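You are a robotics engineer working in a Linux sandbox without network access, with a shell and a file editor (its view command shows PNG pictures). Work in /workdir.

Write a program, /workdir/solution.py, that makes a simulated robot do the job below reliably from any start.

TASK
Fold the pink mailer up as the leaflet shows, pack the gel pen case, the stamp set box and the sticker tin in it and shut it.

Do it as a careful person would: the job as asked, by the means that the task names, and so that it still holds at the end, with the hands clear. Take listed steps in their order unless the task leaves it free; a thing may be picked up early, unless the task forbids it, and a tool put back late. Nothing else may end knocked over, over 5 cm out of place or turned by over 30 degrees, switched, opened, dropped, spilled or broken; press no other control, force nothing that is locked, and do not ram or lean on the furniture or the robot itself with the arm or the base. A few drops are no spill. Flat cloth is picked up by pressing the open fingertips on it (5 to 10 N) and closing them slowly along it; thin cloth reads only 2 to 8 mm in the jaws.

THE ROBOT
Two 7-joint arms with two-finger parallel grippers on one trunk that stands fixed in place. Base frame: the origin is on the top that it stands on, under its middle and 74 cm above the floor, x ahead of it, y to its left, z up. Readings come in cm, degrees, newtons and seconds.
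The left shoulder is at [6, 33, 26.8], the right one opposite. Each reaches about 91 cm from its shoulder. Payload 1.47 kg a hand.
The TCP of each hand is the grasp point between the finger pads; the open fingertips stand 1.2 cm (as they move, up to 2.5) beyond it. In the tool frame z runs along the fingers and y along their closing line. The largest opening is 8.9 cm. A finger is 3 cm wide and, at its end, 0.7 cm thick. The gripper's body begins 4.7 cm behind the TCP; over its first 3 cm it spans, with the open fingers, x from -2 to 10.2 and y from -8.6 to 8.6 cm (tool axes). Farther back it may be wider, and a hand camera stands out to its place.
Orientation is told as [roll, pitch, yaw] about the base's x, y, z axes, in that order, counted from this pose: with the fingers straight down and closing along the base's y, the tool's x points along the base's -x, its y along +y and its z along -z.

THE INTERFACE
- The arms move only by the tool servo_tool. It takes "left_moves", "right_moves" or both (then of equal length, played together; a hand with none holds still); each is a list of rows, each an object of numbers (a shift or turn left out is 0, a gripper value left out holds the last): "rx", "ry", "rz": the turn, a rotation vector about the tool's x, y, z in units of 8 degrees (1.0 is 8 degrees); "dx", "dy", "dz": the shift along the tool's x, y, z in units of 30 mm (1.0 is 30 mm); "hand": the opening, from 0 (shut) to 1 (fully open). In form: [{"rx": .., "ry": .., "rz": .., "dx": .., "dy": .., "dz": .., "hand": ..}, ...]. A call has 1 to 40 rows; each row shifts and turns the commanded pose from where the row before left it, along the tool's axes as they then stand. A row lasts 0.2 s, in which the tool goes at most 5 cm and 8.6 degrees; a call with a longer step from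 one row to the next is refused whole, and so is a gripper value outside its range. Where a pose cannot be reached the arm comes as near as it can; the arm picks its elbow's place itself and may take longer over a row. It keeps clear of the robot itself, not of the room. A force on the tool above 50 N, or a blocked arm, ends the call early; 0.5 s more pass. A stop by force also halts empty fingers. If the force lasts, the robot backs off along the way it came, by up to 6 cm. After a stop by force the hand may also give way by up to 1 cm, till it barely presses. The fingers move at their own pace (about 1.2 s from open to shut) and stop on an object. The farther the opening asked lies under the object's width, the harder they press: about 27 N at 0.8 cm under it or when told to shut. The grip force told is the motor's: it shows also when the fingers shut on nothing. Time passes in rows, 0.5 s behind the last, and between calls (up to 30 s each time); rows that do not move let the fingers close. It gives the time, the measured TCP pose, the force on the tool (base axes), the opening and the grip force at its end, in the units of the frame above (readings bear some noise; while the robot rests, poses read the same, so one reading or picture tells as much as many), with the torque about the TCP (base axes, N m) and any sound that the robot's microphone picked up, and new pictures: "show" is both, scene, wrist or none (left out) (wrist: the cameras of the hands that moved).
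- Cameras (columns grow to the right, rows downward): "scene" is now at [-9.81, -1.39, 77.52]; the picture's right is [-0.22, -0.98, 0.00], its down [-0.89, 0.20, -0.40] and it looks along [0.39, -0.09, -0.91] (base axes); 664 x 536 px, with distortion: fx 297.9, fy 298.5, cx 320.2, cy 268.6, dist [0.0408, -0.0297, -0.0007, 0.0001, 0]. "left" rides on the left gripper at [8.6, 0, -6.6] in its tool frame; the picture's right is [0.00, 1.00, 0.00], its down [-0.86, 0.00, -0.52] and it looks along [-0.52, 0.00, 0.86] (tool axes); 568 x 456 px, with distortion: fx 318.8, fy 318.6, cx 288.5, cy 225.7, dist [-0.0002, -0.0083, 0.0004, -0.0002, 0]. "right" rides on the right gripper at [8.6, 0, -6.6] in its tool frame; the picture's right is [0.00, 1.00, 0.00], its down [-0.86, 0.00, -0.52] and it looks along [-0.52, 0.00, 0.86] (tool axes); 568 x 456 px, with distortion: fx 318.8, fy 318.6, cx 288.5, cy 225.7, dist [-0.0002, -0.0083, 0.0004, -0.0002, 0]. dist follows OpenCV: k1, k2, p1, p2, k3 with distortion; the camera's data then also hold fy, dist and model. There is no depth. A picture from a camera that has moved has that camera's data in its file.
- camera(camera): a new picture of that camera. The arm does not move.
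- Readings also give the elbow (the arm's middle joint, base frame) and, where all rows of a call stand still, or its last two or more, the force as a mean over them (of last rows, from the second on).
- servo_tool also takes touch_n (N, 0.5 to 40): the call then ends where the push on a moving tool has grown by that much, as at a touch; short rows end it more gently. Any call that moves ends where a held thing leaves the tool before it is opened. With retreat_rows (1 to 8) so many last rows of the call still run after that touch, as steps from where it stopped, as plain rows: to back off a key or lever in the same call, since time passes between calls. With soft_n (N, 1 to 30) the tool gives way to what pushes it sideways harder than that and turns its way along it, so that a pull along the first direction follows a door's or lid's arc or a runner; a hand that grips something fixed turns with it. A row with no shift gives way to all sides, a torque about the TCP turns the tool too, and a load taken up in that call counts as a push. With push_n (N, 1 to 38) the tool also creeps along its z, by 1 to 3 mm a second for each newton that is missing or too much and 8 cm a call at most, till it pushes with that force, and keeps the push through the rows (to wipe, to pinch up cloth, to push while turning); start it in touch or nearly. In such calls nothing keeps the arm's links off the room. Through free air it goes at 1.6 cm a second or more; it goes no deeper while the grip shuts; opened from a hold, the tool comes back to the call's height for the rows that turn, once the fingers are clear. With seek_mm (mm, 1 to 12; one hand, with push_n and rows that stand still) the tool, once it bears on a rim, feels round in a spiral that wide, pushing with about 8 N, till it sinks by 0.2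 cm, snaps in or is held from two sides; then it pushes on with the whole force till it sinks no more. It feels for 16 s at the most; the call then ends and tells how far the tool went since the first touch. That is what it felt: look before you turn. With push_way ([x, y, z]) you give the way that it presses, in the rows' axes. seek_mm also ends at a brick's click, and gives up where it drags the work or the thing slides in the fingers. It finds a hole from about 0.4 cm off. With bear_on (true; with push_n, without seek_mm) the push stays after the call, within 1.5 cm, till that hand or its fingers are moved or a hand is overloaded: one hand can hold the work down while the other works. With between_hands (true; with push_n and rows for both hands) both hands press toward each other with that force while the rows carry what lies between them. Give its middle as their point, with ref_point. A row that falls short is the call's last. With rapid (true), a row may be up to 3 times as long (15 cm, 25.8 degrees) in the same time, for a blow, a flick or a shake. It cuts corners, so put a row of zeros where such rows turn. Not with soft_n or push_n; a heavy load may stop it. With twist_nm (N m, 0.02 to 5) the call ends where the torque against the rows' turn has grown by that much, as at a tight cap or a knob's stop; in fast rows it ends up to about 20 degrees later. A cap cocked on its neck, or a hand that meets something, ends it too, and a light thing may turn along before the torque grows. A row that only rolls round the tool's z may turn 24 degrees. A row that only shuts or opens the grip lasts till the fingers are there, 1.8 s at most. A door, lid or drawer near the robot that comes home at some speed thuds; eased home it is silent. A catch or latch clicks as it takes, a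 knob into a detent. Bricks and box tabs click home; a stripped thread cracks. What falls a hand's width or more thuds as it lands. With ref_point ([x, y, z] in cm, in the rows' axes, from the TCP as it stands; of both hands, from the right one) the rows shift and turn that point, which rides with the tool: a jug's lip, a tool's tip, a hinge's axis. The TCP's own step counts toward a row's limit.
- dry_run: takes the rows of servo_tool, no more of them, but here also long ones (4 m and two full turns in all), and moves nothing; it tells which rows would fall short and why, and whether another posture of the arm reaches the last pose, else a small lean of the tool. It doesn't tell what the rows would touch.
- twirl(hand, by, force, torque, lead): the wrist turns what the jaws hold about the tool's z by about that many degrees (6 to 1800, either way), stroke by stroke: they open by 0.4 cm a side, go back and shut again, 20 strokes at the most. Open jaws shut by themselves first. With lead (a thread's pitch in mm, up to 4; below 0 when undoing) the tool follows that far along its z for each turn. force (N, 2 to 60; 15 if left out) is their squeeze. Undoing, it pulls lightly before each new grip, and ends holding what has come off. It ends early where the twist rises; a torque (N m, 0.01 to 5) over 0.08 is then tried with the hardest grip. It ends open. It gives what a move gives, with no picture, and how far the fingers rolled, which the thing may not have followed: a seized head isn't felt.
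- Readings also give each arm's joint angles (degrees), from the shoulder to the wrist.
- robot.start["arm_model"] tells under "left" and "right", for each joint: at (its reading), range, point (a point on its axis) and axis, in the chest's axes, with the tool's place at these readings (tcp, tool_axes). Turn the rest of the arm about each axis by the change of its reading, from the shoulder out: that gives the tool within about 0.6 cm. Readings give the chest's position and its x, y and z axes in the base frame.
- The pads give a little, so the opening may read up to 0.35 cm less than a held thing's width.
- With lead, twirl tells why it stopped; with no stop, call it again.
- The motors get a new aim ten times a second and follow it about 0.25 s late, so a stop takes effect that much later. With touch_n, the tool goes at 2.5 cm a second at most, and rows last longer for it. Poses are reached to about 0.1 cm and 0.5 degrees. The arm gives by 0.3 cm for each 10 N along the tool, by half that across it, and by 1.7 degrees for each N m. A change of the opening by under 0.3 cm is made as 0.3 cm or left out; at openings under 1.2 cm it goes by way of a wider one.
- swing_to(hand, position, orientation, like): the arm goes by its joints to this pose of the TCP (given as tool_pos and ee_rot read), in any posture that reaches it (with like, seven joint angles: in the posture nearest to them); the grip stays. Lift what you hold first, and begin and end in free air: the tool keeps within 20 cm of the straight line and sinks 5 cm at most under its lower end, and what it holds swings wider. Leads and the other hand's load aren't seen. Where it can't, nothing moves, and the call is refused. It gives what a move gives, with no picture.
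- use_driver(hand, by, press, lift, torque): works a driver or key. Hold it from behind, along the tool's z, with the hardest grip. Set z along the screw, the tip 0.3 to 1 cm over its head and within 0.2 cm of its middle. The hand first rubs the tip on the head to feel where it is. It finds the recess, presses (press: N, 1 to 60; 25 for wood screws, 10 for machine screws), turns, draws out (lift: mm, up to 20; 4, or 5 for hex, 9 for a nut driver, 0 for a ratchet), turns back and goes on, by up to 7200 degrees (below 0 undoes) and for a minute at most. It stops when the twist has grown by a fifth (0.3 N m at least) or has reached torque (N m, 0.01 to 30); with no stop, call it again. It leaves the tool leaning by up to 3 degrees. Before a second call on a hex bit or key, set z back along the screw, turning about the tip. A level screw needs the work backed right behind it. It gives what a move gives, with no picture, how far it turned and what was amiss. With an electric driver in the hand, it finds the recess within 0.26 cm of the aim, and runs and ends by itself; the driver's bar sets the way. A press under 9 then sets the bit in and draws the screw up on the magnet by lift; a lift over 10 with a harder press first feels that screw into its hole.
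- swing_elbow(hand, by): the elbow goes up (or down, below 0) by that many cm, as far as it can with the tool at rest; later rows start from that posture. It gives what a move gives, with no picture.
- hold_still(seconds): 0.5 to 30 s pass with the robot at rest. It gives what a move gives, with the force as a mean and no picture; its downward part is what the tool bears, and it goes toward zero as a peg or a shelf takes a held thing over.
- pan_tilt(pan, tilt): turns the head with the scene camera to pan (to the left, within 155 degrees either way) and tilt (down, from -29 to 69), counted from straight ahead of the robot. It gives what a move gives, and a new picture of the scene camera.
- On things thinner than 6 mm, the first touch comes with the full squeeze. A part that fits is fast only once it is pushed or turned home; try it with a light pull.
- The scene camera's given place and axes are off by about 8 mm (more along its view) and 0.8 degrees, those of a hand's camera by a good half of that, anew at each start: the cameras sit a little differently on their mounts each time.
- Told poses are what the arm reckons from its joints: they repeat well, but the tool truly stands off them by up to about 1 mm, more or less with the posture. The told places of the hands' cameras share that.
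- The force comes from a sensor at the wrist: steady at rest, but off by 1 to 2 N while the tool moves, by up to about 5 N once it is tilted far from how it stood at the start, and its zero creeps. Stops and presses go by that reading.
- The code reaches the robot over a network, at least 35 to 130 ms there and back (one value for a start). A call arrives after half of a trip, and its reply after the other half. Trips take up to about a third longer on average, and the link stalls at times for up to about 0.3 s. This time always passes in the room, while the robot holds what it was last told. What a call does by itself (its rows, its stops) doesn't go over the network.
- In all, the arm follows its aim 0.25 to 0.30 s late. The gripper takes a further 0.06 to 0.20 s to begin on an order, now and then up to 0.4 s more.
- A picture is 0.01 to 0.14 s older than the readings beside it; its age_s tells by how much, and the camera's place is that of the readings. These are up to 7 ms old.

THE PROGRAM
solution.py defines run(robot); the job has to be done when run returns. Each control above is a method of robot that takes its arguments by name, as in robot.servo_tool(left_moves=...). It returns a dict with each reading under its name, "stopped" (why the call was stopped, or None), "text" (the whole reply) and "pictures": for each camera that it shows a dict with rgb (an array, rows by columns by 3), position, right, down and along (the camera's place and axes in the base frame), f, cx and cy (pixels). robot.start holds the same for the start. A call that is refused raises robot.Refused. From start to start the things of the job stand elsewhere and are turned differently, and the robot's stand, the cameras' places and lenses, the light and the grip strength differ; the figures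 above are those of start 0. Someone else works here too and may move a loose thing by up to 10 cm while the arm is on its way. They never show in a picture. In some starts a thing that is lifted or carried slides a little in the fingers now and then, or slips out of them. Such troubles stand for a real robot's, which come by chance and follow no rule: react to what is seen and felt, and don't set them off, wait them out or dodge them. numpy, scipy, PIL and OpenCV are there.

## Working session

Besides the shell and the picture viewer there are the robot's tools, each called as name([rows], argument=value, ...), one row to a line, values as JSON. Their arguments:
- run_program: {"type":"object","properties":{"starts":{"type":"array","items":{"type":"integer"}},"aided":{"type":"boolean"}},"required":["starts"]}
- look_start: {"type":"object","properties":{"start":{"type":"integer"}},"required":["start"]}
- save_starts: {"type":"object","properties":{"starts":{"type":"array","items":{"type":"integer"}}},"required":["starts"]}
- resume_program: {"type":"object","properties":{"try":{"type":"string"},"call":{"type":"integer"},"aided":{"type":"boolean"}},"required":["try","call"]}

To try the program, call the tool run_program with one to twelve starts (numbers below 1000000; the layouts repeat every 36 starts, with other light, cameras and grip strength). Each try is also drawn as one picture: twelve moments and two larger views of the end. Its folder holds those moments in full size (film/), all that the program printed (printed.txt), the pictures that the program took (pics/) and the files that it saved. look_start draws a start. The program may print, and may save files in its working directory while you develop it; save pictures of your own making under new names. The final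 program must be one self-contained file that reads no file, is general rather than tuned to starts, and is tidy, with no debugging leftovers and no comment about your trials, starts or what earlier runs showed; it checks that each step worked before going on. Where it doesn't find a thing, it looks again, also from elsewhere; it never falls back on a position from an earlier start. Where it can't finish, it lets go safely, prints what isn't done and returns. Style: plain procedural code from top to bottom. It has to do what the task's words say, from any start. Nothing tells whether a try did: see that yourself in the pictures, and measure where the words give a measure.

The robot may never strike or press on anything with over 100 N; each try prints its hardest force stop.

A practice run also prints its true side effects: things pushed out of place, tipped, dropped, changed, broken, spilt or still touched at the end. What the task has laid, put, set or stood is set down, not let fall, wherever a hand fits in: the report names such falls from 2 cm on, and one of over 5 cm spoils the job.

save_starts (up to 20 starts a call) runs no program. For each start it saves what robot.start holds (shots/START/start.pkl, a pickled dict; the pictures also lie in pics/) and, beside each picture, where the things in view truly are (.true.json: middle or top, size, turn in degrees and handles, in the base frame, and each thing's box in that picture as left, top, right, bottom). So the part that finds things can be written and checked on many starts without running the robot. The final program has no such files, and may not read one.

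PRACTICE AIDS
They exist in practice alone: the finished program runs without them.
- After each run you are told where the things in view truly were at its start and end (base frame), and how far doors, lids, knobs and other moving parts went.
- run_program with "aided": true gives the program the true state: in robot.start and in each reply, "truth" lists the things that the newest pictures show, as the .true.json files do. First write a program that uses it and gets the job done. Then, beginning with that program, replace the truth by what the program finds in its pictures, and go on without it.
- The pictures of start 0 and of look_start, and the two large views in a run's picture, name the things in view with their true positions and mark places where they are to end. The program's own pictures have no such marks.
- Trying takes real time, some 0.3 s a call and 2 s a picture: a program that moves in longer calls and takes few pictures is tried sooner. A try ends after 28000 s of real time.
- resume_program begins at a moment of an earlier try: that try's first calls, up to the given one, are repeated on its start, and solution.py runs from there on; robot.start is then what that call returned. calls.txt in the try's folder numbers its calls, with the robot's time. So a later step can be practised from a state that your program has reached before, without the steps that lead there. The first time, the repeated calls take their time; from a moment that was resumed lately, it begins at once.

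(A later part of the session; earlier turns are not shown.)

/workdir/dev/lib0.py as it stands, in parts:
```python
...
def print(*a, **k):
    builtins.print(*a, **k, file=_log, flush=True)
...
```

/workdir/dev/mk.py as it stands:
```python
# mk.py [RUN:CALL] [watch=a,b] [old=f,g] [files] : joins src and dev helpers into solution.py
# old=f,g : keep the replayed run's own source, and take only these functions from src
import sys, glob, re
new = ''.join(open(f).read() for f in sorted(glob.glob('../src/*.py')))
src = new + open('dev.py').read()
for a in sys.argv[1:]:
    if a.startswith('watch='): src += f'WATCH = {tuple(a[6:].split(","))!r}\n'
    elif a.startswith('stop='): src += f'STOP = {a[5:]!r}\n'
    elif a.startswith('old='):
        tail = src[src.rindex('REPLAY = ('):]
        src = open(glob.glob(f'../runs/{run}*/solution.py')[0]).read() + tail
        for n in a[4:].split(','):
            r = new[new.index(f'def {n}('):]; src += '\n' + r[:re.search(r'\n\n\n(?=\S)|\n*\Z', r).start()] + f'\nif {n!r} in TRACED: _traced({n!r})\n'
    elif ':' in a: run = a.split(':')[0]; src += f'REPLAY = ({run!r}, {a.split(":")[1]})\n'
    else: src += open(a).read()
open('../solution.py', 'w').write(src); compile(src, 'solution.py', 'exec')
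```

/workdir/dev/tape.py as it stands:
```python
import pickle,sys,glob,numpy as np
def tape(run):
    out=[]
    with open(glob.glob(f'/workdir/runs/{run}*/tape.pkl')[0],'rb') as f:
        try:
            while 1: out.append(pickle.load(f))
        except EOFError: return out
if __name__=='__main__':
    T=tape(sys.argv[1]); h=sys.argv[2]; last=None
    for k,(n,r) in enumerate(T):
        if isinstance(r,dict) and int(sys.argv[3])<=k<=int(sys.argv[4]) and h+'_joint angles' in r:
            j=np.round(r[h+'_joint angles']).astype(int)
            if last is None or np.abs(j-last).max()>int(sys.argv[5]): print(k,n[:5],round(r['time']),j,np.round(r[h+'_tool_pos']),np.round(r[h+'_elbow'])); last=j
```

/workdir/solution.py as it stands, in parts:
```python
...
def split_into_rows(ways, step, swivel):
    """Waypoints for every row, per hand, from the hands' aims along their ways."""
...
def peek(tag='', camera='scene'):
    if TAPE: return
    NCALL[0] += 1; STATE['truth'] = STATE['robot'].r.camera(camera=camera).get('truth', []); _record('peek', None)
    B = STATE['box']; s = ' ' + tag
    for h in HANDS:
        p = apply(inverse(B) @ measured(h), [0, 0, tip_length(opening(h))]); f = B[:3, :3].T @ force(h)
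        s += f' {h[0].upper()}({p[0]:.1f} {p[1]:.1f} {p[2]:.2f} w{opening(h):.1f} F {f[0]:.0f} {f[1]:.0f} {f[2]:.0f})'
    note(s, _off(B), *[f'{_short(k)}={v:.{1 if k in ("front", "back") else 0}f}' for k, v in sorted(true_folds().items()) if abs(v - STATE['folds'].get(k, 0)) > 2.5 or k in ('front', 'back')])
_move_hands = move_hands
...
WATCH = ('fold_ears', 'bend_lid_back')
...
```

```bash
cd /workdir/dev; cat dev.py clean.py; ls ../runs | tail -15
```

```text
import builtins, pickle, time as _time
_log = open('log.txt', 'w')
NCALL = [0]
def note(*a):
    if TAPE: return
    builtins.print(f"[{STATE['reply'].get('time', 0):.0f}s c{NCALL[0]}]", *a, file=_log, flush=True)
TRACED = ('raise_front', 'raise_back', 'fold_ears', 'take_ears', 'roll_side', 'pinch_side', 'take_anew', 'bend_lid_back', 'pack_item', 'shut', 'fold_wing', 'tuck_flap', 'press_lid', 'drag')
REPLAY = None; WATCH = (); TAPE = []; STAGE = ['']
def _pack(out):
    if isinstance(out, dict) and out.get('pictures'):
        return dict(out, pictures={k: dict(p, rgb=cv2.imencode('.png', p['rgb'])[1].tobytes()) for k, p in out['pictures'].items()})
    return out
def _unpack(out):
    if isinstance(out, dict) and out.get('pictures'):
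        return dict(out, pictures={k: dict(p, rgb=cv2.imdecode(np.frombuffer(p['rgb'], np.uint8), 1)) for k, p in out['pictures'].items()})
    return out
def _record(n, out):
    with open('tape.pkl', 'ab') as f: pickle.dump((n, out), f)
class Spy:
    def __init__(s, r): s.r = r; s.Refused = r.Refused; s.start = r.start
    def __getattr__(s, n):
        f = getattr(s.r, n)
        def g(**k):
            while TAPE and TAPE[0][0] == 'peek': _record(*TAPE.pop(0)); NCALL[0] += 1
            NCALL[0] += 1
            if TAPE:
                m, out = TAPE.pop(0); assert m == n, (m, n, NCALL); _record(m, out); out = _unpack(out)
                if not TAPE: builtins.print('--- live', NCALL[0], STATE['reply']['time'], s.r.start.get('time'), file=_log, flush=True)
                if isinstance(out, str): raise s.Refused(out)
            else:
                try: out = f(**k)
                except s.Refused as why: _record(n, str(why)); raise
                _record(n, _pack(out))
            if n == 'camera': STATE['truth'] = out.get('truth', [])
            return out
        return g
def begin(robot):
    start = robot.start
    if REPLAY:
        import glob
        with open(glob.glob(f'/workdir/runs/{REPLAY[0]}*/tape.pkl')[0], 'rb') as f: TAPE.extend(pickle.load(f) for _ in range(REPLAY[1] + 1))
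        start = _unpack(TAPE.pop(0)[1])
    _record('start', _pack(start))
    STATE.update(robot=Spy(robot), reply=start, clicks=0, folds={}, items={}, pinch=4.0, mount={hand: np.zeros(6) for hand in HANDS})
    load_arms(start)
    STATE['aim'] = {h: (measured(h), opening(h)) for h in HANDS}
def peek(tag='', camera='scene'):
    if TAPE: return
    NCALL[0] += 1; STATE['truth'] = STATE['robot'].r.camera(camera=camera).get('truth', []); _record('peek', None)
    B = STATE['box']; s = ' ' + tag
    for h in HANDS:
        p = apply(inverse(B) @ measured(h), [0, 0, tip_length(opening(h))]); f = B[:3, :3].T @ force(h)
        s += f' {h[0].upper()}({p[0]:.1f} {p[1]:.1f} {p[2]:.2f} w{opening(h):.1f} F {f[0]:.0f} {f[1]:.0f} {f[2]:.0f})'
    note(s, _off(B), *[f'{_short(k)}={v:.{1 if k in ("front", "back") else 0}f}' for k, v in sorted(true_folds().items()) if abs(v - STATE['folds'].get(k, 0)) > 2.5 or k in ('front', 'back')])
_move_hands = move_hands
def move_hands(ways, *a, **k):
    if TAPE or STAGE[-1] not in WATCH: return _move_hands(ways, *a, **k)
    for targets in zip(*ways.values()):
        ok = _move_hands({h: [t] for h, t in zip(ways, targets)}, *a, **k); peek()
        if not ok: return False
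    return True
def true_folds():
    out = {}
    for t in STATE.get('truth', []):
        if 'now' in t:
            n = t['name'][12:].replace('left', '#').replace('right', 'left').replace('#', 'right')
            for a, b in (('front wall', 'front'), ('back wall', 'back'), ('tuck flap', 'tuck'), ('outer wall', 'outer'), ('inner wall', 'inner'), ('wall top', 'top'), ('lid wing', 'wing')): n = n.replace(a, b)
            out[n] = t['now']
    return out
_short = lambda k: "".join(w[0] for w in k.split()) if " " in k else k
def _off(B, name='pink mailer', turn_=90):
    m = next((t for t in STATE.get('truth', []) if t['name'] == name), None)
    if not m: return '?'
    c = apply(inverse(B), m['centre']); return f"({c[0]:.1f} {c[1]:.1f} z{m['centre'][2]:.1f} y{(m['yaw']-turn_-yaw_of(B)+90)%180-90:.0f} t{m['tilt']})"
def check_item(name, I, off): note('  item fit', round(STATE['fit'], 2), 'off', round(off, 1), 'true at', _off(I, name, 0))
_take = take_picture
def take_picture(hand):
    p = _take(hand); q = {k: v for k, v in p.items() if k not in ('rgb', 'red', 'blue', 'light', 'pink', 'free')}
    import sys; fr = sys._getframe(1); names = []
    while fr and len(names) < 4: names.append(f'{fr.f_code.co_name}'); fr = fr.f_back
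    q.update(png=cv2.imencode('.png', p['rgb'])[1].tobytes(), tag='<'.join(n for n in names if n not in ('look', '_look', 'check')), call=NCALL[0], truth=STATE['truth'], folds=true_folds(), box=STATE.get('box'), guess=dict(STATE['folds']), mount=dict(STATE['mount']))
    with open('shots.pkl', 'ab') as f: pickle.dump(q, f)
    return p
_look = look
def look(hand, loose=(), picture=None):
    before = STATE['box']; ok = _look(hand, loose, picture); d = inverse(before) @ STATE['box']; tf = true_folds()
    note(f"look {hand[0]} {'ok' if ok else 'BAD'} {STATE['share']:.2f} moved({d[0,3]:.1f} {d[1,3]:.1f} {yaw_of(d):.0f})", *[f"{_short(n)}={STATE['folds'].get(n, 0):.0f}" for n in loose], '| true', _off(STATE['box']),
         *[f'{_short(k)}={v:.0f}' for k, v in tf.items() if k in loose or abs(v - STATE['folds'].get(k, 0)) > 4])
    return ok
def _traced(name):
    f = globals()[name]
    def g(*a, **k):
        if name == STOP and not TAPE: raise _Stop
        note('==', name, *[x for x in a if isinstance(x, str)]); STAGE.append(name)
        try: return f(*a, **k)
        finally: STAGE.pop()
    globals()[name] = g
for _n in TRACED: 
    if _n in globals(): _traced(_n)
STOP = None
class _Stop(Exception): pass
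_run = run
def run(robot):
    try: _run(robot)
    except _Stop: builtins.print('dev stop')
import glob, re
src = ''.join(open(f).read() for f in sorted(glob.glob('/workdir/src/*.py')))
lines = [l for l in src.split('\n') if not l.strip().startswith('note(') and not l.endswith('# dev')]
src = '\n'.join(lines).replace("except STATE['robot'].Refused as why:", "except STATE['robot'].Refused:")
src = re.sub(r'\n{4,}', '\n\n\n', src).rstrip('\n') + '\n'
assert 'note(' not in src and 'open(' not in src
compile(src, 'solution.py', 'exec'); open('/workdir/solution.py', 'w').write(src)
print(len(src.splitlines()), 'lines')
100_start434
100_start436
100_start437
100_start438
101_start436
102_start436
103_start438
103_start439
103_start440
103_start441
103_start442
103_start444
103_start445
103_start446
104_start439
```

```bash
cd /workdir; cat runs/104_start439/log.txt | cut -c1-220; grep -n 'pressed\|look\|==' runs/103_start439/log.txt | sed -n 1,40p | cut -c1-200
```

```text
--- live 96 181.8 183.2
[183s c96] == bend_lid_back right
[199s c98]   L(0.1 8.9 1.05 w0.3 F 1 -1 2) R(6.1 -0.4 10.88 w0.0 F -0 1 -0) (-0.3 -0.3 z0.2 y-0 t0) back=84.4 front=88.1
[201s c100]   L(0.1 8.9 1.05 w0.3 F 0 0 3) R(6.7 -4.5 13.70 w0.0 F -1 1 -0) (-0.3 -0.3 z0.2 y-0 t0) back=84.4 front=88.1
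[202s c102]   L(0.1 8.9 1.05 w0.3 F 0 0 3) R(6.9 -8.7 16.37 w0.0 F -0 1 -0) (-0.3 -0.3 z0.2 y-0 t0) back=84.4 front=88.1
[203s c104]   L(0.1 8.9 1.05 w0.3 F 0 1 4) R(6.7 -12.8 19.17 w0.0 F -0 1 -0) (-0.3 -0.3 z0.2 y-0 t0) back=84.4 front=88.1
[204s c106]   L(0.1 8.9 1.05 w0.3 F 1 -0 3) R(6.0 -17.0 21.95 w0.0 F -0 1 -0) (-0.3 -0.3 z0.2 y-0 t0) back=84.4 front=88.1
[204s c107] look r ok 0.88 moved(0.0 -0.1 -1) | true (-0.3 -0.2 z0.2 y0 t0)
[206s c109]   L(-0.0 8.9 1.05 w0.3 F -0 1 4) R(1.1 -15.0 13.96 w0.0 F -1 1 -1) (-0.3 -0.2 z0.2 y0 t0) back=84.4 front=88.1
[208s c111]   L(-0.0 8.9 1.05 w0.3 F 1 -0 3) R(-0.0 -3.8 13.28 w0.0 F -1 1 -2) (-0.3 -0.2 z0.2 y0 t0) back=84.4 front=88.1
[209s c113]   L(-0.0 8.9 1.05 w0.3 F 0 -0 3) R(-4.0 -3.8 13.27 w0.0 F -1 1 -1) (-0.3 -0.2 z0.2 y0 t0) back=84.4 front=88.1
[210s c115]   L(-0.1 8.9 1.04 w0.3 F -0 -1 3) R(-6.3 -3.8 13.48 w0.0 F 0 2 -2) (-0.5 -0.3 z0.2 y-1 t0) back=84.3 front=88.0 lid=-4
[210s c117]   L(-0.2 8.7 1.27 w0.3 F -2 -1 6) R(-8.6 -3.8 12.90 w0.0 F 2 3 1) (-0.7 -0.4 z0.3 y-2 t1) back=82.6 front=87.1 lid=-15
[211s c119]   L(-0.2 8.7 1.28 w0.3 F -2 -1 6) R(-10.6 -3.8 11.44 w0.0 F 2 3 1) (-0.7 -0.4 z0.3 y-2 t1) back=82.5 front=87.0 lid=-36
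[216s c122]   L(-0.1 8.9 1.11 w0.3 F -1 -0 4) R(-6.4 -3.8 13.48 w0.0 F -1 1 -1) (-0.5 -0.3 z0.2 y-1 t0) back=82.9 front=86.9 lid=-18
[217s c124]   L(-0.1 8.9 1.11 w0.3 F -1 0 5) R(0.1 -5.0 14.44 w0.0 F -0 1 -1) (-0.5 -0.3 z0.2 y-1 t0) back=82.9 front=86.9 lid=-18
[219s c126]   L(-0.1 8.9 1.11 w0.3 F -1 1 5) R(2.0 -15.9 14.89 w0.0 F -1 1 -1) (-0.5 -0.3 z0.2 y-1 t0) back=82.9 front=86.9 lid=-18
[220s c128]   L(-0.1 8.9 1.11 w0.3 F -1 0 5) R(2.0 -15.9 14.90 w0.0 F -0 1 -1) (-0.5 -0.3 z0.2 y-1 t0) back=82.9 front=86.9 lid=-18
[221s c130]   L(-0.1 8.9 1.11 w0.3 F -0 -0 4) R(6.0 -16.9 21.93 w0.0 F -0 1 -0) (-0.5 -0.3 z0.2 y-1 t0) back=82.9 front=86.9 lid=-18
[221s c131] look r ok 0.84 moved(-0.2 -0.1 -1) lid=-24 | true (-0.2 -0.2 z0.2 y-0 t0) back=83 lid=-18
[221s c131] == fold_ears right
[222s c133]   L(0.0 9.0 1.11 w0.3 F -1 1 5) R(8.5 -16.0 10.93 w0.0 F -0 1 -2) (-0.2 -0.2 z0.2 y1 t0) back=83.0 front=86.9
[224s c135]   L(0.0 9.0 1.10 w0.3 F -1 -0 4) R(8.3 -13.2 3.11 w0.0 F -1 1 -1) (-0.2 -0.2 z0.2 y1 t0) back=83.0 front=86.9
[225s c137]   L(-0.0 9.0 1.05 w0.4 F -1 0 4) R(4.8 -13.1 3.15 w0.0 F 1 -0 -1) (-1.0 0.2 z0.2 y-4 t0) back=83.6 front=87.4 lbe=95 rfe=15
[226s c139]   L(-0.1 9.1 0.98 w0.5 F -2 1 3) R(2.3 -11.6 3.10 w0.0 F 1 -0 -1) (-1.6 0.4 z0.2 y-8 t0) back=84.7 front=88.5 lbe=98 lfe=95 rfe=46
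[226s c141]   L(-0.0 9.2 0.90 w0.5 F -2 3 3) R(0.6 -9.8 3.11 w0.0 F 2 -2 -1) (-1.9 0.8 z0.2 y-10 t0) back=85.7 front=89.3 lbe=101 lfe=96 rfe=80
[227s c143]   L(-0.1 9.5 0.57 w0.7 F -3 6 1) R(0.9 -8.0 3.20 w0.0 F 2 -6 -0) (-1.4 2.5 z0.3 y-12 t1) back=89.8 front=89.4 lbe=121 lfe=112 rfe=80
[228s c144] stopped: stopped in row 1 (left hand): the held thing left the tool; the commanded pose is now the measured one
[229s c146]   L(0.0 9.2 1.06 w0.0 F 0 0 0) R(1.7 -5.9 3.16 w0.0 F -0 1 -1) (-2.5 7.2 z0.2 y-11 t0) back=74.9 front=52.3 lfe=96 rfe=46
[229s c147]   L(0.0 9.2 1.06 w0.0 F 0 0 0) R(1.7 -5.9 3.16 w0.0 F -0 1 -1) (-2.5 7.2 z0.2 y-11 t0) back=74.9 front=52.3 lfe=96 rfe=46
[230s c149]   L(0.0 9.2 1.08 w0.0 F 0 0 0) R(2.9 -5.2 3.15 w0.0 F -0 1 -2) (-2.3 7.7 z0.2 y-10 t0) back=74.3 front=52.2 lfe=96 lid=-17 rfe=45
[235s c152]   L(0.0 9.2 1.07 w0.0 F 0 0 0) R(1.0 -6.0 3.01 w0.0 F -0 1 -1) (-2.7 7.5 z0.2 y-11 t0) back=73.9 front=52.2 lfe=96 rfe=43
[236s c154]   L(0.0 9.3 1.07 w0.0 F 0 0 0) R(-0.0 -9.0 3.46 w0.0 F -1 1 -1) (-2.7 7.5 z0.2 y-11 t0) back=73.9 front=52.2 lfe=96 rfe=41
[237s c156]   L(0.0 9.3 1.06 w0.0 F -0 0 0) R(-0.0 -12.1 5.00 w0.0 F -0 1 -2) (-2.7 7.5 z0.2 y-11 t0) back=73.9 front=52.2 lfe=96 lid=-17 rfe=41
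[238s c158]   L(0.0 9.2 1.08 w0.0 F 0 -0 0) R(-1.0 -17.5 3.95 w0.0 F -1 1 -1) (-2.7 7.5 z0.2 y-11 t0) back=73.9 front=52.2 lfe=96 lid=-17 rfe=41
[239s c160]   L(0.0 9.3 1.06 w0.0 F 0 0 0) R(-9.5 -17.5 2.93 w0.0 F -1 1 -1) (-2.7 7.5 z0.2 y-11 t0) back=73.9 front=52.2 lfe=96 lid=-17 rfe=41
[240s c162]   L(0.0 9.3 1.05 w0.0 F 0 0 0) R(-9.0 -13.3 1.93 w0.0 F -0 1 -1) (-2.7 7.5 z0.2 y-11 t0) back=73.9 front=52.2 lfe=96 rfe=41
[241s c164]   L(0.0 9.3 1.06 w0.0 F -0 0 -0) R(-4.7 -13.1 1.95 w0.0 F -0 1 -1) (-2.7 7.5 z0.2 y-11 t0) back=73.9 front=52.2 lfe=96 rfe=41
[242s c166]   L(0.0 9.2 1.06 w0.0 F 0 0 -0) R(-2.3 -11.6 1.95 w0.0 F -0 1 -1) (-2.7 7.5 z0.2 y-11 t0) back=73.9 front=52.2 lfe=96 rfe=41
[243s c168]   L(0.0 9.2 1.06 w0.0 F 0 0 0) R(-0.6 -9.6 1.89 w0.0 F 0 1 -1) (-2.7 7.5 z0.2 y-11 t0) back=73.9 front=52.2 lfe=96 rfe=41
[244s c170]   L(0.0 9.3 1.06 w0.0 F -0 0 0) R(-0.8 -7.5 1.90 w0.0 F -0 1 -1) (-2.7 7.5 z0.2 y-11 t0) back=73.9 front=52.2 lfe=96 rfe=41
[245s c172]   L(0.0 9.3 1.06 w0.0 F 0 0 -0) R(-1.8 -5.9 1.87 w0.0 F -0 1 -1) (-2.7 7.9 z0.2 y-11 t0) back=73.6 front=52.1 lfe=96 rfe=45
[246s c174]   L(0.0 9.3 1.06 w0.0 F 0 0 0) R(-2.8 -5.2 1.88 w0.0 F -0 1 -1) (-3.0 8.2 z0.2 y-11 t0) back=73.1 front=51.4 lfe=96 rfe=46
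[250s c177]   L(0.0 9.3 1.06 w0.0 F 0 0 -0) R(-2.0 -5.4 2.97 w0.0 F -0 1 -1) (-2.7 8.5 z0.2 y-10 t1) back=72.6 front=50.4 lfe=96 lid=-17 rfe=46
[251s c179]   L(0.0 9.3 1.06 w0.0 F 0 0 0) R(-1.2 -5.4 8.99 w0.0 F -1 1 -1) (-2.6 8.6 z0.2 y-9 t0) back=72.5 front=50.4 lfe=96 rfe=41
[253s c181]   L(0.0 9.2 1.07 w0.0 F 0 0 -0) R(-0.0 -17.5 10.96 w0.0 F -0 1 -1) (-2.6 8.6 z0.2 y-9 t0) back=72.5 front=50.4 lfe=96 lid=-17 rfe=41
[255s c183] look r BAD 0.35 moved(0.0 0.0 0) lid=-24 back=88 | true (-2.6 8.6 z0.2 y-9 t0) front=50 back=72 rfe=41 lid=-17 rbe=0
[257s c185] look r ok 0.51 moved(-3.2 0.6 -14) lid=-22 back=88 | true (-1.3 7.8 z0.2 y5 t0) front=50 back=72 rfe=41 lid=-17 rbe=0
3:[18s c9] == drag
5:[33s c13] look r ok 0.95 moved(-0.5 0.4 -0) | true (-0.3 -0.4 z0.2 y1 t0)
6:[37s c15] look r ok 0.85 moved(0.1 -0.4 0) | true (-0.4 0.0 z0.2 y0 t0)
9:[43s c19] look l ok 0.95 moved(-0.6 0.3 1) | true (0.2 -0.2 z0.2 y-0 t0)
11:[43s c19] == raise_front right
13:[50s c22] look r ok 0.92 moved(0.0 -0.1 0) | true (-0.2 -0.1 z0.2 y0 t0)
14:[60s c31] look r ok 0.88 moved(-0.0 -0.1 -0) | true (-0.2 -0.1 z0.2 y0 t0)
17:[90s c45] == raise_back right
18:[92s c48] look l ok 0.96 moved(0.4 -0.1 0) | true (-0.4 -0.3 z0.2 y-1 t0)
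23:[133s c70] look l ok 0.94 moved(0.0 -0.1 0) back=65 | true (-0.5 -0.2 z0.2 y0 t0) back=66
26:[142s c74] look l ok 0.93 moved(-0.2 -0.1 -0) back=66 | true (-0.3 -0.2 z0.2 y0 t0) back=68
27:[142s c74] == fold_ears left
28:[161s c79] == take_ears left
29:[167s c82] look l ok 0.83 moved(-0.0 -0.0 -1) back=80 | true (-0.3 -0.2 z0.2 y-0 t0) back=79
30:[182s c95]   pressed 10 8 -0.0 1.12
31:[183s c96] == bend_lid_back right
32:[187s c98] look r ok 0.90 moved(-0.1 -0.2 -1) | true (-0.2 -0.2 z0.2 y1 t0)
33:[198s c103] look r ok 0.89 moved(-0.1 -0.1 -0) lid=-25 | true (-0.3 -0.2 z0.2 y-0 t0) front=83 back=84 lid=-19
34:[198s c103] == fold_ears right
36:[218s c111] look r BAD 0.33 moved(0.0 0.0 0) lid=-25 back=88 | true (-2.8 8.7 z0.2 y-9 t0) front=50 back=73 rfe=38 lid=-18 rbe=0
37:[220s c113] look r ok 0.53 moved(-2.8 3.2 -14) lid=-21 back=81 | true (-1.3 5.4 z0.2 y4 t0) front=50 back=73 rfe=38 lid=-18 rbe=0
38:[244s c142]   pressed 6 27 0.45 0.35
39:[246s c143] == roll_side right
43:[257s c150] == take_anew right
44:[266s c156] look r ok 0.63 moved(-1.2 5.7 4) back=75 front=51 | true (-0.1 -0.3 z0.2 y0 t0) rfe=38 front=50
45:[278s c162] == take_ears left
46:[285s c165] look l ok 0.88 moved(0.2 0.1 0) back=78 lid=-17 | true (-0.3 -0.4 z0.2 y0 t0) rfe=38 back=76 rbe=0 lid=-14
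47:[301s c179]   pressed 11 8 0.03 1.02
48:[302s c180] == bend_lid_back right
49:[306s c182] look r ok 0.75 moved(-0.2 0.1 0) | true (-0.2 -0.3 z0.2 y1 t0) back=83 rfe=38
50:[317s c187] look r ok 0.76 moved(-0.2 -0.0 -1) lid=-24 | true (-0.2 -0.3 z0.2 y1 t0) back=83 lid=-20 rfe=38
51:[318s c189] look r ok 0.80 moved(0.0 -0.0 0) lid=-20 back=82 | true (-0.2 -0.3 z0.2 y1 t0) back=83 lid=-20 rfe=38
52:[323s c195]   pressed 6 4 0.04 0.51
53:[324s c196] == roll_side right
```

```bash
cd /workdir/dev; cat > g2.py <<'E'
import glob,re,sys
from tape import *
for d in sorted(glob.glob('/workdir/runs/09[4-9]*')+glob.glob('/workdir/runs/10[0-3]*')):
    try: L=open(d+'/log.txt').read().splitlines()
    except: continue
    k=[i for i,l in enumerate(L) if '== take_ears' in l]
    if not k: continue
    T=tape(d[14:])
    g=max(max(r.get('left_gripper_force',0),r.get('right_gripper_force',0)) for _,r in T if isinstance(r,dict))
    e=next((i for i,l in enumerate(L) if i>k[0] and '== roll_side' in l),len(L)-1)
    print(d[14:],'grip',g)
    for l in L[k[0]+2:e+3]:
        if '==' not in l: print('    ',l.split(']',1)[1][:130])
E
python3 g2.py | grep -v 'sticks out [0-9]* [0-9]$' | cut -c1-140
```

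```text
094_start368 grip 28.9
      look r ok 0.83 moved(0.2 -0.3 -0) | true (-0.1 0.1 z0.2 y1 t0)
      look r ok 0.86 moved(-0.2 -0.1 -0) lid=-25 | true (-0.1 0.1 z0.2 y0 t0) lid=-20
      look r ok 0.89 moved(-0.0 0.1 -0) lid=-19 back=85 | true (-0.2 0.1 z0.2 y0 t0) back=84 lid=-17
        pressed 3 9 0.09 0.87
      side right width 0.97 clicks 0
        clicks 2
097_start368 grip 28.4
      look r ok 0.84 moved(0.2 -0.3 -0) | true (-0.2 0.1 z0.2 y-0 t0)
      look r ok 0.86 moved(-0.2 -0.1 -1) lid=-24 | true (-0.2 0.1 z0.2 y1 t0) back=84 lid=-19
      look r ok 0.91 moved(0.1 0.0 -1) lid=-19 back=86 | true (-0.3 0.3 z0.2 y0 t0) back=84 lid=-16
      side right width 0.97 clicks 0
        clicks 2
098_start396 grip 21.6
      look r ok 0.83 moved(0.1 -0.2 0) | true (-0.1 -0.0 z0.2 y-0 t0) back=84
      look r ok 0.89 moved(-0.2 -0.1 -1) lid=-25 | true (-0.1 -0.1 z0.2 y-1 t0) back=82 lid=-17
      look r ok 0.93 moved(0.0 0.0 0) lid=-19 back=86 | true (-0.1 0.1 z0.2 y-1 t0) back=83 lid=-16
      side right width 0.96 clicks 0
        clicks 0
098_start413 grip 28.5
      look r ok 0.88 moved(-0.0 -0.4 -0) | true (-0.0 0.0 z0.2 y-0 t0)
      look r ok 0.90 moved(-0.1 -0.0 -1) lid=-24 | true (-0.2 -0.0 z0.2 y1 t0) back=83 lid=-18
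      look r ok 0.95 moved(-0.1 0.1 -0) lid=-19 back=84 | true (-0.1 0.0 z0.2 y-0 t0) back=83 lid=-17
        pressed 4 9 0.06 0.72
      side right width 0.97 clicks 0
        clicks 2
098_start415 grip 28.6
      look r ok 0.89 moved(-0.1 -0.2 -0) | true (-0.2 -0.0 z0.2 y0 t0)
      look r ok 0.91 moved(-0.1 0.0 -0) lid=-24 | true (-0.1 0.0 z0.2 y-0 t0) lid=-19
      look r ok 0.94 moved(-0.0 -0.0 -1) lid=-18 back=85 | true (-0.2 0.1 z0.2 y0 t0) back=84 lid=-16
        pressed 3 7 0.07 1.06
      side right width 0.97 clicks 0
        clicks 2
098_start419 grip 28.3
      look r ok 0.87 moved(0.1 -0.2 -0) | true (-0.2 0.0 z0.2 y0 t0)
      look r ok 0.92 moved(-0.3 -0.0 -1) lid=-25 | true (-0.1 -0.0 z0.2 y-0 t0) back=84 lid=-19
      look r ok 0.93 moved(0.1 -0.1 -0) lid=-20 back=86 | true (-0.2 0.2 z0.2 y0 t0) back=84 lid=-17
      side right width 0.96 clicks 0
        clicks 2
098_start426 grip 28.4
      look r ok 0.84 moved(0.1 -0.3 -0) | true (-0.1 0.1 z0.2 y0 t0)
      look r ok 0.92 moved(-0.2 -0.1 -1) lid=-25 | true (-0.1 0.1 z0.2 y0 t0) back=83 lid=-19
      look r ok 0.90 moved(-0.0 -0.1 -0) lid=-20 back=87 | true (-0.0 0.3 z0.2 y0 t0) back=84 lid=-16
      side right width 0.96 clicks 0
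        clicks 2
100_start415 grip 28.5
      look r ok 0.85 moved(-0.1 -0.3 -1) | true (-0.2 0.0 z0.2 y0 t0)
      look r ok 0.92 moved(-0.1 -0.0 -0) lid=-24 | true (-0.1 0.0 z0.2 y0 t0) back=84 lid=-17
      look r ok 0.95 moved(-0.1 -0.0 -1) lid=-18 back=84 | true (-0.2 0.1 z0.2 y-0 t0) back=84 lid=-17 rbe=88
        pressed 4 10 0.08 1.09
      side right width 0.97 clicks 0
        clicks 2
100_start419 grip 28.3
      look r ok 0.87 moved(0.1 -0.2 0) | true (-0.1 -0.1 z0.2 y-0 t0)
      look r ok 0.91 moved(-0.1 -0.0 -0) lid=-26 | true (-0.1 -0.0 z0.2 y-0 t0) back=83 lid=-18
      look r ok 0.93 moved(-0.0 -0.1 -0) lid=-20 back=85 | true (-0.2 0.1 z0.2 y0 t0) back=83 lid=-16
        pressed 3 10 0.06 1.04
      side right width 0.96 clicks 2
        clicks 2
100_start426 grip 28.6
      look r ok 0.84 moved(-0.1 -0.2 -0) | true (-0.1 0.0 z0.5 y-0 t0) front=92
      look r ok 0.86 moved(-0.1 -0.1 -0) lid=-25 | true (-0.0 0.1 z0.4 y0 t2) back=84 lid=-17
      look r ok 0.94 moved(0.0 -0.0 -0) lid=-19 back=85 | true (-0.1 0.2 z0.2 y0 t1) back=84 lid=-17
        pressed 3 12 0.09 0.94
      side right width 0.96 clicks 0
        clicks 2
100_start433 grip 28.7
      look r ok 0.79 moved(-0.0 -0.2 -1) | true (-0.2 -0.0 z0.2 y0 t0)
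      look r ok 0.84 moved(-0.2 -0.0 -0) lid=-25 | true (-0.2 -0.1 z0.2 y1 t0) lid=-22
      look r ok 0.83 moved(0.1 -0.1 -0) lid=-22 back=86 | true (-0.2 0.2 z0.2 y-0 t0) back=86 lid=-19
      side right width 0.96 clicks 0
        clicks 2
100_start434 grip 28.8
      look r ok 0.88 moved(0.0 -0.4 0) | true (-0.0 0.1 z0.2 y0 t0)
      look r ok 0.92 moved(-0.1 -0.0 -0) lid=-25 | true (0.0 0.1 z0.2 y-0 t0) back=84 lid=-20
      look r ok 0.92 moved(-0.0 0.0 -0) lid=-20 back=86 | true (0.0 0.2 z0.2 y-0 t0) back=84 lid=-18
      side right width 0.93 clicks 0
        clicks 2
100_start436 grip 23.2
      look r ok 0.92 moved(-0.2 -0.5 0) | true (-0.1 0.2 z0.2 y0 t0)
      look r ok 0.92 moved(0.1 -0.0 -1) lid=-24 | true (-0.2 0.2 z0.2 y-0 t0) back=84 lid=-19
      look r ok 0.95 moved(-0.1 0.1 -1) lid=-20 back=85 | true (-0.1 0.2 z0.2 y0 t0) back=84 lid=-18 rbe=88
        pressed 3 10 0.07 1.05
      stopped: stopped in row 4 (left hand): the force on the tool changed by as much as was asked; the commanded pose now lies on the 
      side right width 0.36 clicks 0
100_start437 grip 28.6
      look r ok 0.83 moved(0.0 -0.2 0) | true (-0.0 0.0 z0.2 y-0 t0)
      look r ok 0.90 moved(-0.2 -0.1 -1) lid=-26 | true (-0.1 -0.0 z0.2 y0 t0) lid=-20
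      look r ok 0.95 moved(-0.0 0.0 -0) lid=-21 back=86 | true (-0.1 0.0 z0.2 y-0 t0) back=85 lid=-18
      side right width 0.96 clicks 0
        clicks 2
100_start438 grip 20.2
      look l ok 0.93 moved(0.6 0.1 1) | true (-0.8 0.2 z0.2 y0 t0)
      look l ok 0.93 moved(-0.1 0.2 0) lid=-26 | true (-0.8 0.1 z0.2 y-0 t0) front=83 back=83 lid=-14
      look l ok 0.91 moved(-0.0 0.0 -0) lid=-21 back=85 | true (-0.8 -0.1 z0.2 y-0 t0) front=80 back=83 lid=-13 lbe=86
        pressed 3 8 0.09 1.16
      side left width 0.97 clicks 0
        clicks 0
102_start436 grip 25.6
        pressed 12 12 0.01 1.05
      look r ok 0.88 moved(-0.2 -0.4 -0) | true (-0.2 0.3 z0.2 y0 t0) back=84 rbe=88
      look r ok 0.94 moved(-0.0 -0.0 0) lid=-26 | true (-0.2 0.3 z0.2 y-0 t0) back=83 lid=-20 rbe=88
      look r ok 0.96 moved(0.0 0.0 0) lid=-22 back=85 | true (-0.2 0.3 z0.2 y-0 t0) back=83 lid=-20 rbe=88
        pressed 3 10 0.04 0.85
103_start438 grip 17.7
      TROUBLE the right hand could not go its way
103_start439 grip 18.3
        pressed 10 8 -0.0 1.12
      look r ok 0.90 moved(-0.1 -0.2 -1) | true (-0.2 -0.2 z0.2 y1 t0)
      look r ok 0.89 moved(-0.1 -0.1 -0) lid=-25 | true (-0.3 -0.2 z0.2 y-0 t0) front=83 back=84 lid=-19
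      stopped: stopped in row 14 (left hand): the held thing left the tool; the commanded pose is now the measured one
      look r BAD 0.33 moved(0.0 0.0 0) lid=-25 back=88 | true (-2.8 8.7 z0.2 y-9 t0) front=50 back=73 rfe=38 lid=-18 rbe=0
      look r ok 0.53 moved(-2.8 3.2 -14) lid=-21 back=81 | true (-1.3 5.4 z0.2 y4 t0) front=50 back=73 rfe=38 lid=-18 rbe=0
        pressed 6 27 0.45 0.35
        sticks out 23992 6319
        sticks out 6278 2772
103_start440 grip 28.3
        pressed 10 14 -0.01 1.19
      look r ok 0.93 moved(-0.0 -0.1 0) | true (-0.2 0.0 z0.2 y-0 t0)
      look r ok 0.93 moved(-0.1 -0.0 -0) lid=-25 | true (-0.1 0.0 z0.2 y0 t0) lid=-20
      look r ok 0.95 moved(-0.1 -0.0 -1) lid=-22 back=86 | true (-0.2 0.1 z0.2 y-0 t0) back=84 lid=-20
103_start441 grip 28.8
        pressed 10 11 0.1 0.8
      look r ok 0.84 moved(0.1 -0.1 0) | true (0.1 -0.1 z0.2 y-0 t0)
      look r ok 0.92 moved(-0.1 -0.1 -1) lid=-26 | true (-0.0 -0.1 z0.2 y-1 t0) lid=-20
      look r ok 0.88 moved(-0.0 -0.1 -0) lid=-20 back=86 | true (0.0 0.1 z0.2 y-0 t0) back=85 lid=-17
103_start442 grip 28.3
        pressed 10 13 0.07 1.23
      look r ok 0.80 moved(0.1 -0.3 -0) | true (-0.1 -0.0 z0.2 y1 t0)
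      look r ok 0.80 moved(-0.1 -0.1 -0) lid=-25 | true (-0.1 0.0 z0.2 y0 t0) back=83 lid=-19
      look r ok 0.88 moved(0.0 0.0 -0) lid=-17 back=83 | true (-0.1 0.1 z0.2 y1 t0) back=83 lid=-17
        pressed 5 10 0.09 0.91
103_start444 grip 25.9
        pressed 10 14 0.1 1.28
      look r ok 0.89 moved(0.0 -0.2 -0) | true (-0.3 -0.1 z0.2 y1 t0)
      look r ok 0.91 moved(-0.1 0.0 -0) lid=-27 | true (-0.2 -0.1 z0.2 y-0 t0) back=84 lid=-20
      look r ok 0.93 moved(-0.1 -0.1 -1) lid=-21 back=84 | true (-0.2 0.0 z0.2 y0 t0) back=84 lid=-20
        pressed 4 11 0.07 0.99
        sticks out 22467 1670
        sticks out 5471 709
103_start445 grip 20.7
        pressed 10 10 0.06 1.18
      look r ok 0.81 moved(0.3 -0.2 -0) | true (-0.2 0.0 z0.2 y1 t0)
      look r ok 0.82 moved(-0.1 -0.1 -1) lid=-24 | true (-0.2 0.0 z0.2 y1 t0) back=83 lid=-17
      look r ok 0.86 moved(-0.0 0.1 -0) lid=-19 back=84 | true (-0.3 0.1 z0.2 y1 t0) back=84 lid=-17
        pressed 4 8 0.06 1.0
103_start446 grip 28.5
        pressed 10 12 -0.11 0.76
      look l ok 0.82 moved(0.0 0.2 0) | true (-0.1 -0.1 z0.2 y-0 t0)
      look l ok 0.94 moved(-0.2 0.1 1) lid=-24 | true (-0.0 -0.0 z0.2 y-1 t0) lid=-20
      look l ok 0.92 moved(-0.1 0.1 1) lid=-21 back=88 | true (-0.1 -0.2 z0.2 y-0 t0) back=85 lid=-17
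        sticks out 5312 94
```

```bash
cd /workdir/dev; grep -n 'roll_side\|pressed\|sticks' ../runs/103_start444/log.txt | head; grep -c refused ../runs/103_start444/log.txt; sed -n 1,3p ../runs/103_start444/calls.txt; grep -n 'roll_side' -A8 ../runs/100_start436/log.txt | head -14
```

```text
30:[191s c99]   pressed 10 14 0.1 1.28
36:[237s c124]   pressed 4 11 0.07 0.99
37:[238s c125] == roll_side right
38:[246s c131]   sticks out 22467 1670
39:[246s c131]   sticks out 5471 709
0
1 2.3 s servo_tool
2 6.1 s swing_to
3 6.3 s camera
38:[245s c135] == roll_side right
39-[252s c139] stopped: stopped in row 4 (left hand): the force on the tool changed by as much as was asked; the commanded pose now lies on the row's line, as far along as the tool got
40-[261s c142] side right width 0.36 clicks 0
41-[279s c159]   clicks 0
42-[293s c164] side right width 0.41 clicks 0
43-[311s c181]   clicks 0
44-[325s c186] side right width 0.36 clicks 0
45-[342s c203]   clicks 0
46-[344s c205] TROUBLE the tabs of the right side have not clicked home
```

```bash
cd /workdir/dev; cat > w3.py <<'E'
_mh3 = _move_hands
def move_hands(ways, *a, **k):
    if TAPE or STAGE[-1] not in WATCH: return _move_hands(ways, *a, **k)
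    rows = split_into_rows(ways, *(list(a) + [3.0, 8.0][len(a):])[:2]) if a else split_into_rows(ways, k.get('step', 3.0), k.get('swivel', 8.0))
    for targets in zip(*rows.values()):
        ok = _move_hands({h: [t] for h, t in zip(rows, targets)}, *a, **k); peek()
        if not ok: return False
    return True
E
python3 mk.py 103_start444:125 watch=roll_side stop=pinch_side w3.py; sed -i 's/^_mh3.*//' w3.py; cat >> ../solution.py <<'E'
def sticks_out(*a):
    if not TAPE: raise _Stop
E
```

```text
(no output)
```

resume_program(try="103_start444", call=125, aided=true)

```text
start 444: the program ran to its end; ended at 284 s after 45 calls; force stops 0; side effects: order box right back ear is still touched; picture: runs/105_start444/film.png
truly, at the start (base frame, cm): pink mailer middle [25.8, -23.4, 0.2], turned 56.0 degrees; gel pen case middle [28.9, 13.4, 1.4], turned -175.0 degrees; pink mailer inside top [25.4, -23.2, 0.3], turned 56.0 degrees; stamp set box middle [28.1, 21.8, 1.5], turned -175.0 degrees; sticker tin middle [27.3, 30.3, 1.4], turned -175.0 degrees; order board middle [28.1, 21.8, 0.3], turned -175.0 degrees; pink mailer right front ear middle [39.8, -18.5, 0.2], turned to -0.0 degrees (shut 90.0, open 0.0); pink mailer front wall middle [33.3, -28.4, 0.2], turned to 0.0 degrees (shut 90.0, open 0.0); pink mailer right outer wall middle [32.9, -12.6, 0.2], turned to -0.0 degrees (shut 90.0, open 0.0); pink mailer right wall top middle [35.0, -9.5, 0.2], turned to 0.0 degrees (shut 90.0, open 0.0); pink mailer right inner wall middle [37.0, -6.5, 0.2], turned to 0.0 degrees (shut 90.0, open 0.0); pink mailer left front ear middle [26.7, -38.2, 0.2], turned to -0.0 degrees (shut 90.0, open 0.0); pink mailer right back ear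 middle [24.8, -8.6, 0.2], turned to 0.0 degrees (shut 90.0, open 0.0); pink mailer back wall middle [18.2, -18.3, 0.2], turned to -0.0 degrees (shut 90.0, open 0.0); pink mailer left outer wall middle [18.6, -34.2, 0.2], turned to -0.0 degrees (shut 90.0, open 0.0); pink mailer left wall top middle [16.6, -37.2, 0.2], turned to 0.0 degrees (shut 90.0, open 0.0)
truly, at the end (base frame, cm): pink mailer middle [33.0, -25.0, 0.2], turned 63.0 degrees; gel pen case middle [28.9, 13.4, 1.4], turned -175.0 degrees; stamp set box middle [28.1, 21.8, 1.5], turned -175.0 degrees; sticker tin middle [27.3, 30.3, 1.4], turned -175.0 degrees; pink mailer right outer wall middle [38.9, -13.4, 0.2], turned to 0.4 degrees (shut 90.0, open 0.0); pink mailer right back ear middle [34.6, -14.2, 3.4], turned to 66.4 degrees (shut 90.0, open 0.0); pink mailer right wall top middle [40.6, -10.2, 0.2], turned to 0.5 degrees (shut 90.0, open 0.0); pink mailer right front ear middle [42.3, -19.3, 4.3], turned to 89.0 degrees (shut 90.0, open 0.0); pink mailer right inner wall middle [42.2, -6.9, 0.3], turned to 0.3 degrees (shut 90.0, open 0.0); pink mailer left front ear middle [33.9, -35.7, 4.3], turned to 92.6 degrees (shut 90.0, open 0.0); pink mailer right lid wing middle [31.2, -11.7, 12.2], turned to 1.3 degrees (shut 90.0, open 0.0); pink mailer back wall middle [27.8, -22.3, 3.5], turned to 89.1 degrees (shut 90.0, open 0.0); pink mailer front wall middle [39.9, -28.5, 2.8], turned to 51.9 degrees (shut 90.0, open 0.0); pink mailer left wall top middle [25.4, -39.8, 0.2], turned to -0.0 degrees (shut 90.0, open 0.0); pink mailer left inner wall middle [23.7, -43.0, 0.2], turned to -0.0 degrees (shut 90.0, open 0.0); pink mailer left outer wall middle [27.1, -36.5, 0.2], turned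 to 0.0 degrees (shut 90.0, open 0.0)
truly, parts that move: pink mailer right front ear turns from 90 (shut) to 0 (open) degrees: -0 at the start, -0 to 165 on the way, 89 at the end; pink mailer front wall turns from 90 (shut) to 0 (open) degrees: 0 at the start, -43.7 to 89.8 on the way, 51.9 at the end; pink mailer right outer wall turns from 90 (shut) to 0 (open) degrees: -0 at the start, -1.2 to 1 on the way, 0.4 at the end; pink mailer right wall top turns from 90 (shut) to 0 (open) degrees: 0 at the start, 0 to 0.5 on the way, 0.5 at the end; pink mailer right inner wall turns from 90 (shut) to 0 (open) degrees: 0 at the start, 0 to 0.4 on the way, 0.3 at the end; pink mailer left front ear turns from 90 (shut) to 0 (open) degrees: -0 at the start, -0 to 162.7 on the way, 92.6 at the end; pink mailer right back ear turns from 90 (shut) to 0 (open) degrees: 0 at the start, 0 to 158.9 on the way, 66.4 at the end; pink mailer back wall turns from 90 (shut) to 0 (open) degrees: -0 at the start, -0 to 137.3 on the way, 89.1 at the end
dev stop
```

```bash
cd /workdir; cat runs/105_start444/log.txt | cut -c1-220
```

```text
--- live 125 236.8 238.1
[238s c125] == roll_side right
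[260s c127]   L(0.1 9.3 0.94 w0.3 F -0 0 2) R(5.2 -18.3 20.11 w0.0 F 0 -0 1) (-0.1 0.0 z0.2 y1 t0) back=87.2 front=88.3
[261s c129]   L(0.1 9.3 0.94 w0.3 F -1 1 3) R(4.3 -19.8 18.29 w0.0 F 1 -0 1) (-0.1 0.0 z0.2 y1 t0) back=87.2 front=88.3
[262s c131]   L(0.1 9.3 0.94 w0.3 F -1 1 3) R(3.4 -21.3 16.49 w0.0 F 1 -0 1) (-0.1 0.0 z0.2 y1 t0) back=87.2 front=88.3
[264s c133]   L(0.1 9.3 0.94 w0.3 F -1 1 5) R(2.4 -23.0 14.62 w0.0 F 0 -1 1) (-0.1 0.0 z0.2 y1 t0) back=87.2 front=88.3
[265s c135]   L(0.1 9.3 0.94 w0.3 F 0 0 2) R(1.4 -24.4 12.80 w0.0 F 1 -0 1) (-0.1 0.0 z0.2 y1 t0) back=87.2 front=88.3
[266s c137]   L(0.1 9.3 0.94 w0.3 F -1 1 2) R(0.5 -26.0 11.08 w0.0 F 0 -1 1) (-0.1 0.0 z0.2 y1 t0) back=87.2 front=88.3
[267s c139]   L(0.0 9.4 1.36 w0.3 F 0 0 0) R(0.5 -25.9 11.01 w0.0 F 1 -1 1) (-0.2 0.0 z1.0 y1 t2) back=87.2 front=88.3
[268s c141]   L(0.0 9.3 1.85 w0.3 F 0 0 0) R(0.5 -25.9 11.00 w0.0 F 1 -1 1) (-0.3 0.1 z1.8 y1 t5) back=87.2 front=88.3
[269s c143]   L(0.0 9.3 2.43 w0.6 F 0 0 0) R(0.5 -25.9 11.01 w0.0 F 1 -1 1) (-0.4 0.2 z0.2 y-1 t0) back=75.2 front=52.1 lbe=89 lfe=89
[270s c145]   L(0.0 9.4 2.38 w0.3 F 0 0 0) R(0.5 -25.7 9.34 w0.0 F 1 -0 1) (-4.3 -1.6 z0.2 y-23 t0) front=52.0 lbe=66 lfe=89 rbe=89
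[271s c147]   L(0.0 9.4 2.39 w0.3 F 0 0 0) R(0.5 -25.6 7.74 w0.0 F 1 -1 1) (-4.3 -1.6 z0.2 y-24 t0) front=52.0 lbe=66 lfe=89 rbe=89
[272s c149]   L(0.0 9.5 2.39 w0.3 F 0 0 0) R(0.5 -25.4 6.07 w0.0 F 1 -1 1) (-4.4 -1.6 z0.2 y-24 t0) front=52.0 lbe=66 lfe=89 rbe=89
[273s c151]   L(0.0 9.4 2.39 w0.3 F 0 0 0) R(0.4 -25.2 4.46 w0.0 F 1 -1 1) (-4.4 -1.7 z0.2 y-24 t0) front=52.0 lbe=65 lfe=89 rbe=89
[274s c153]   L(0.0 9.4 2.39 w0.3 F 0 0 0) R(0.5 -25.0 2.76 w0.0 F 1 -0 1) (-4.4 -1.7 z0.2 y-24 t0) front=52.0 lbe=65 lfe=89 rbe=89
[276s c155]   L(0.0 9.4 2.39 w0.3 F 0 0 0) R(0.5 -23.3 2.71 w0.0 F 1 -1 1) (-4.4 -1.7 z0.2 y-24 t0) front=52.0 lbe=65 lfe=89 rbe=89
[276s c157]   L(0.0 9.4 2.39 w0.3 F 0 0 0) R(0.5 -21.6 2.75 w0.0 F 1 -1 1) (-4.4 -1.7 z0.2 y-24 t0) front=52.0 lbe=65 lfe=89 rbe=89
[278s c159]   L(0.2 9.4 2.21 w0.3 F 1 0 4) R(0.5 -21.6 2.74 w0.0 F 0 -1 1) (-4.4 -1.7 z0.2 y-24 t0) back=75.8 front=52.0 lbe=65 lfe=89
[279s c161]   L(0.2 9.3 1.98 w0.3 F 1 1 4) R(0.5 -21.6 2.75 w0.0 F 1 -1 1) (-4.4 -1.7 z0.2 y-24 t0) back=79.0 front=52.0 lbe=66 lfe=89
[280s c163]   L(0.3 9.2 1.58 w0.3 F 1 0 5) R(0.5 -21.6 2.75 w0.0 F 1 -1 1) (-4.5 -1.7 z0.2 y-24 t0) back=83.9 front=51.9 lbe=66 lfe=89
[281s c165]   L(0.3 9.2 1.21 w0.3 F 2 0 5) R(0.5 -21.6 2.75 w0.0 F 1 -1 1) (-4.5 -1.7 z0.2 y-23 t0) back=88.6 front=51.9 lbe=66 lfe=89
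[282s c167]   L(0.3 9.2 1.18 w0.3 F 2 0 5) R(0.5 -21.4 3.84 w0.4 F 1 -0 1) (-4.5 -1.7 z0.2 y-23 t0) back=89.0 front=51.9 lbe=66 lfe=89
[284s c169]   L(0.3 9.2 1.16 w0.3 F 2 0 5) R(0.5 -21.2 4.85 w1.0 F 0 -1 1) (-4.5 -1.7 z0.2 y-23 t0) back=89.1 front=51.9 lbe=66 lfe=89
```

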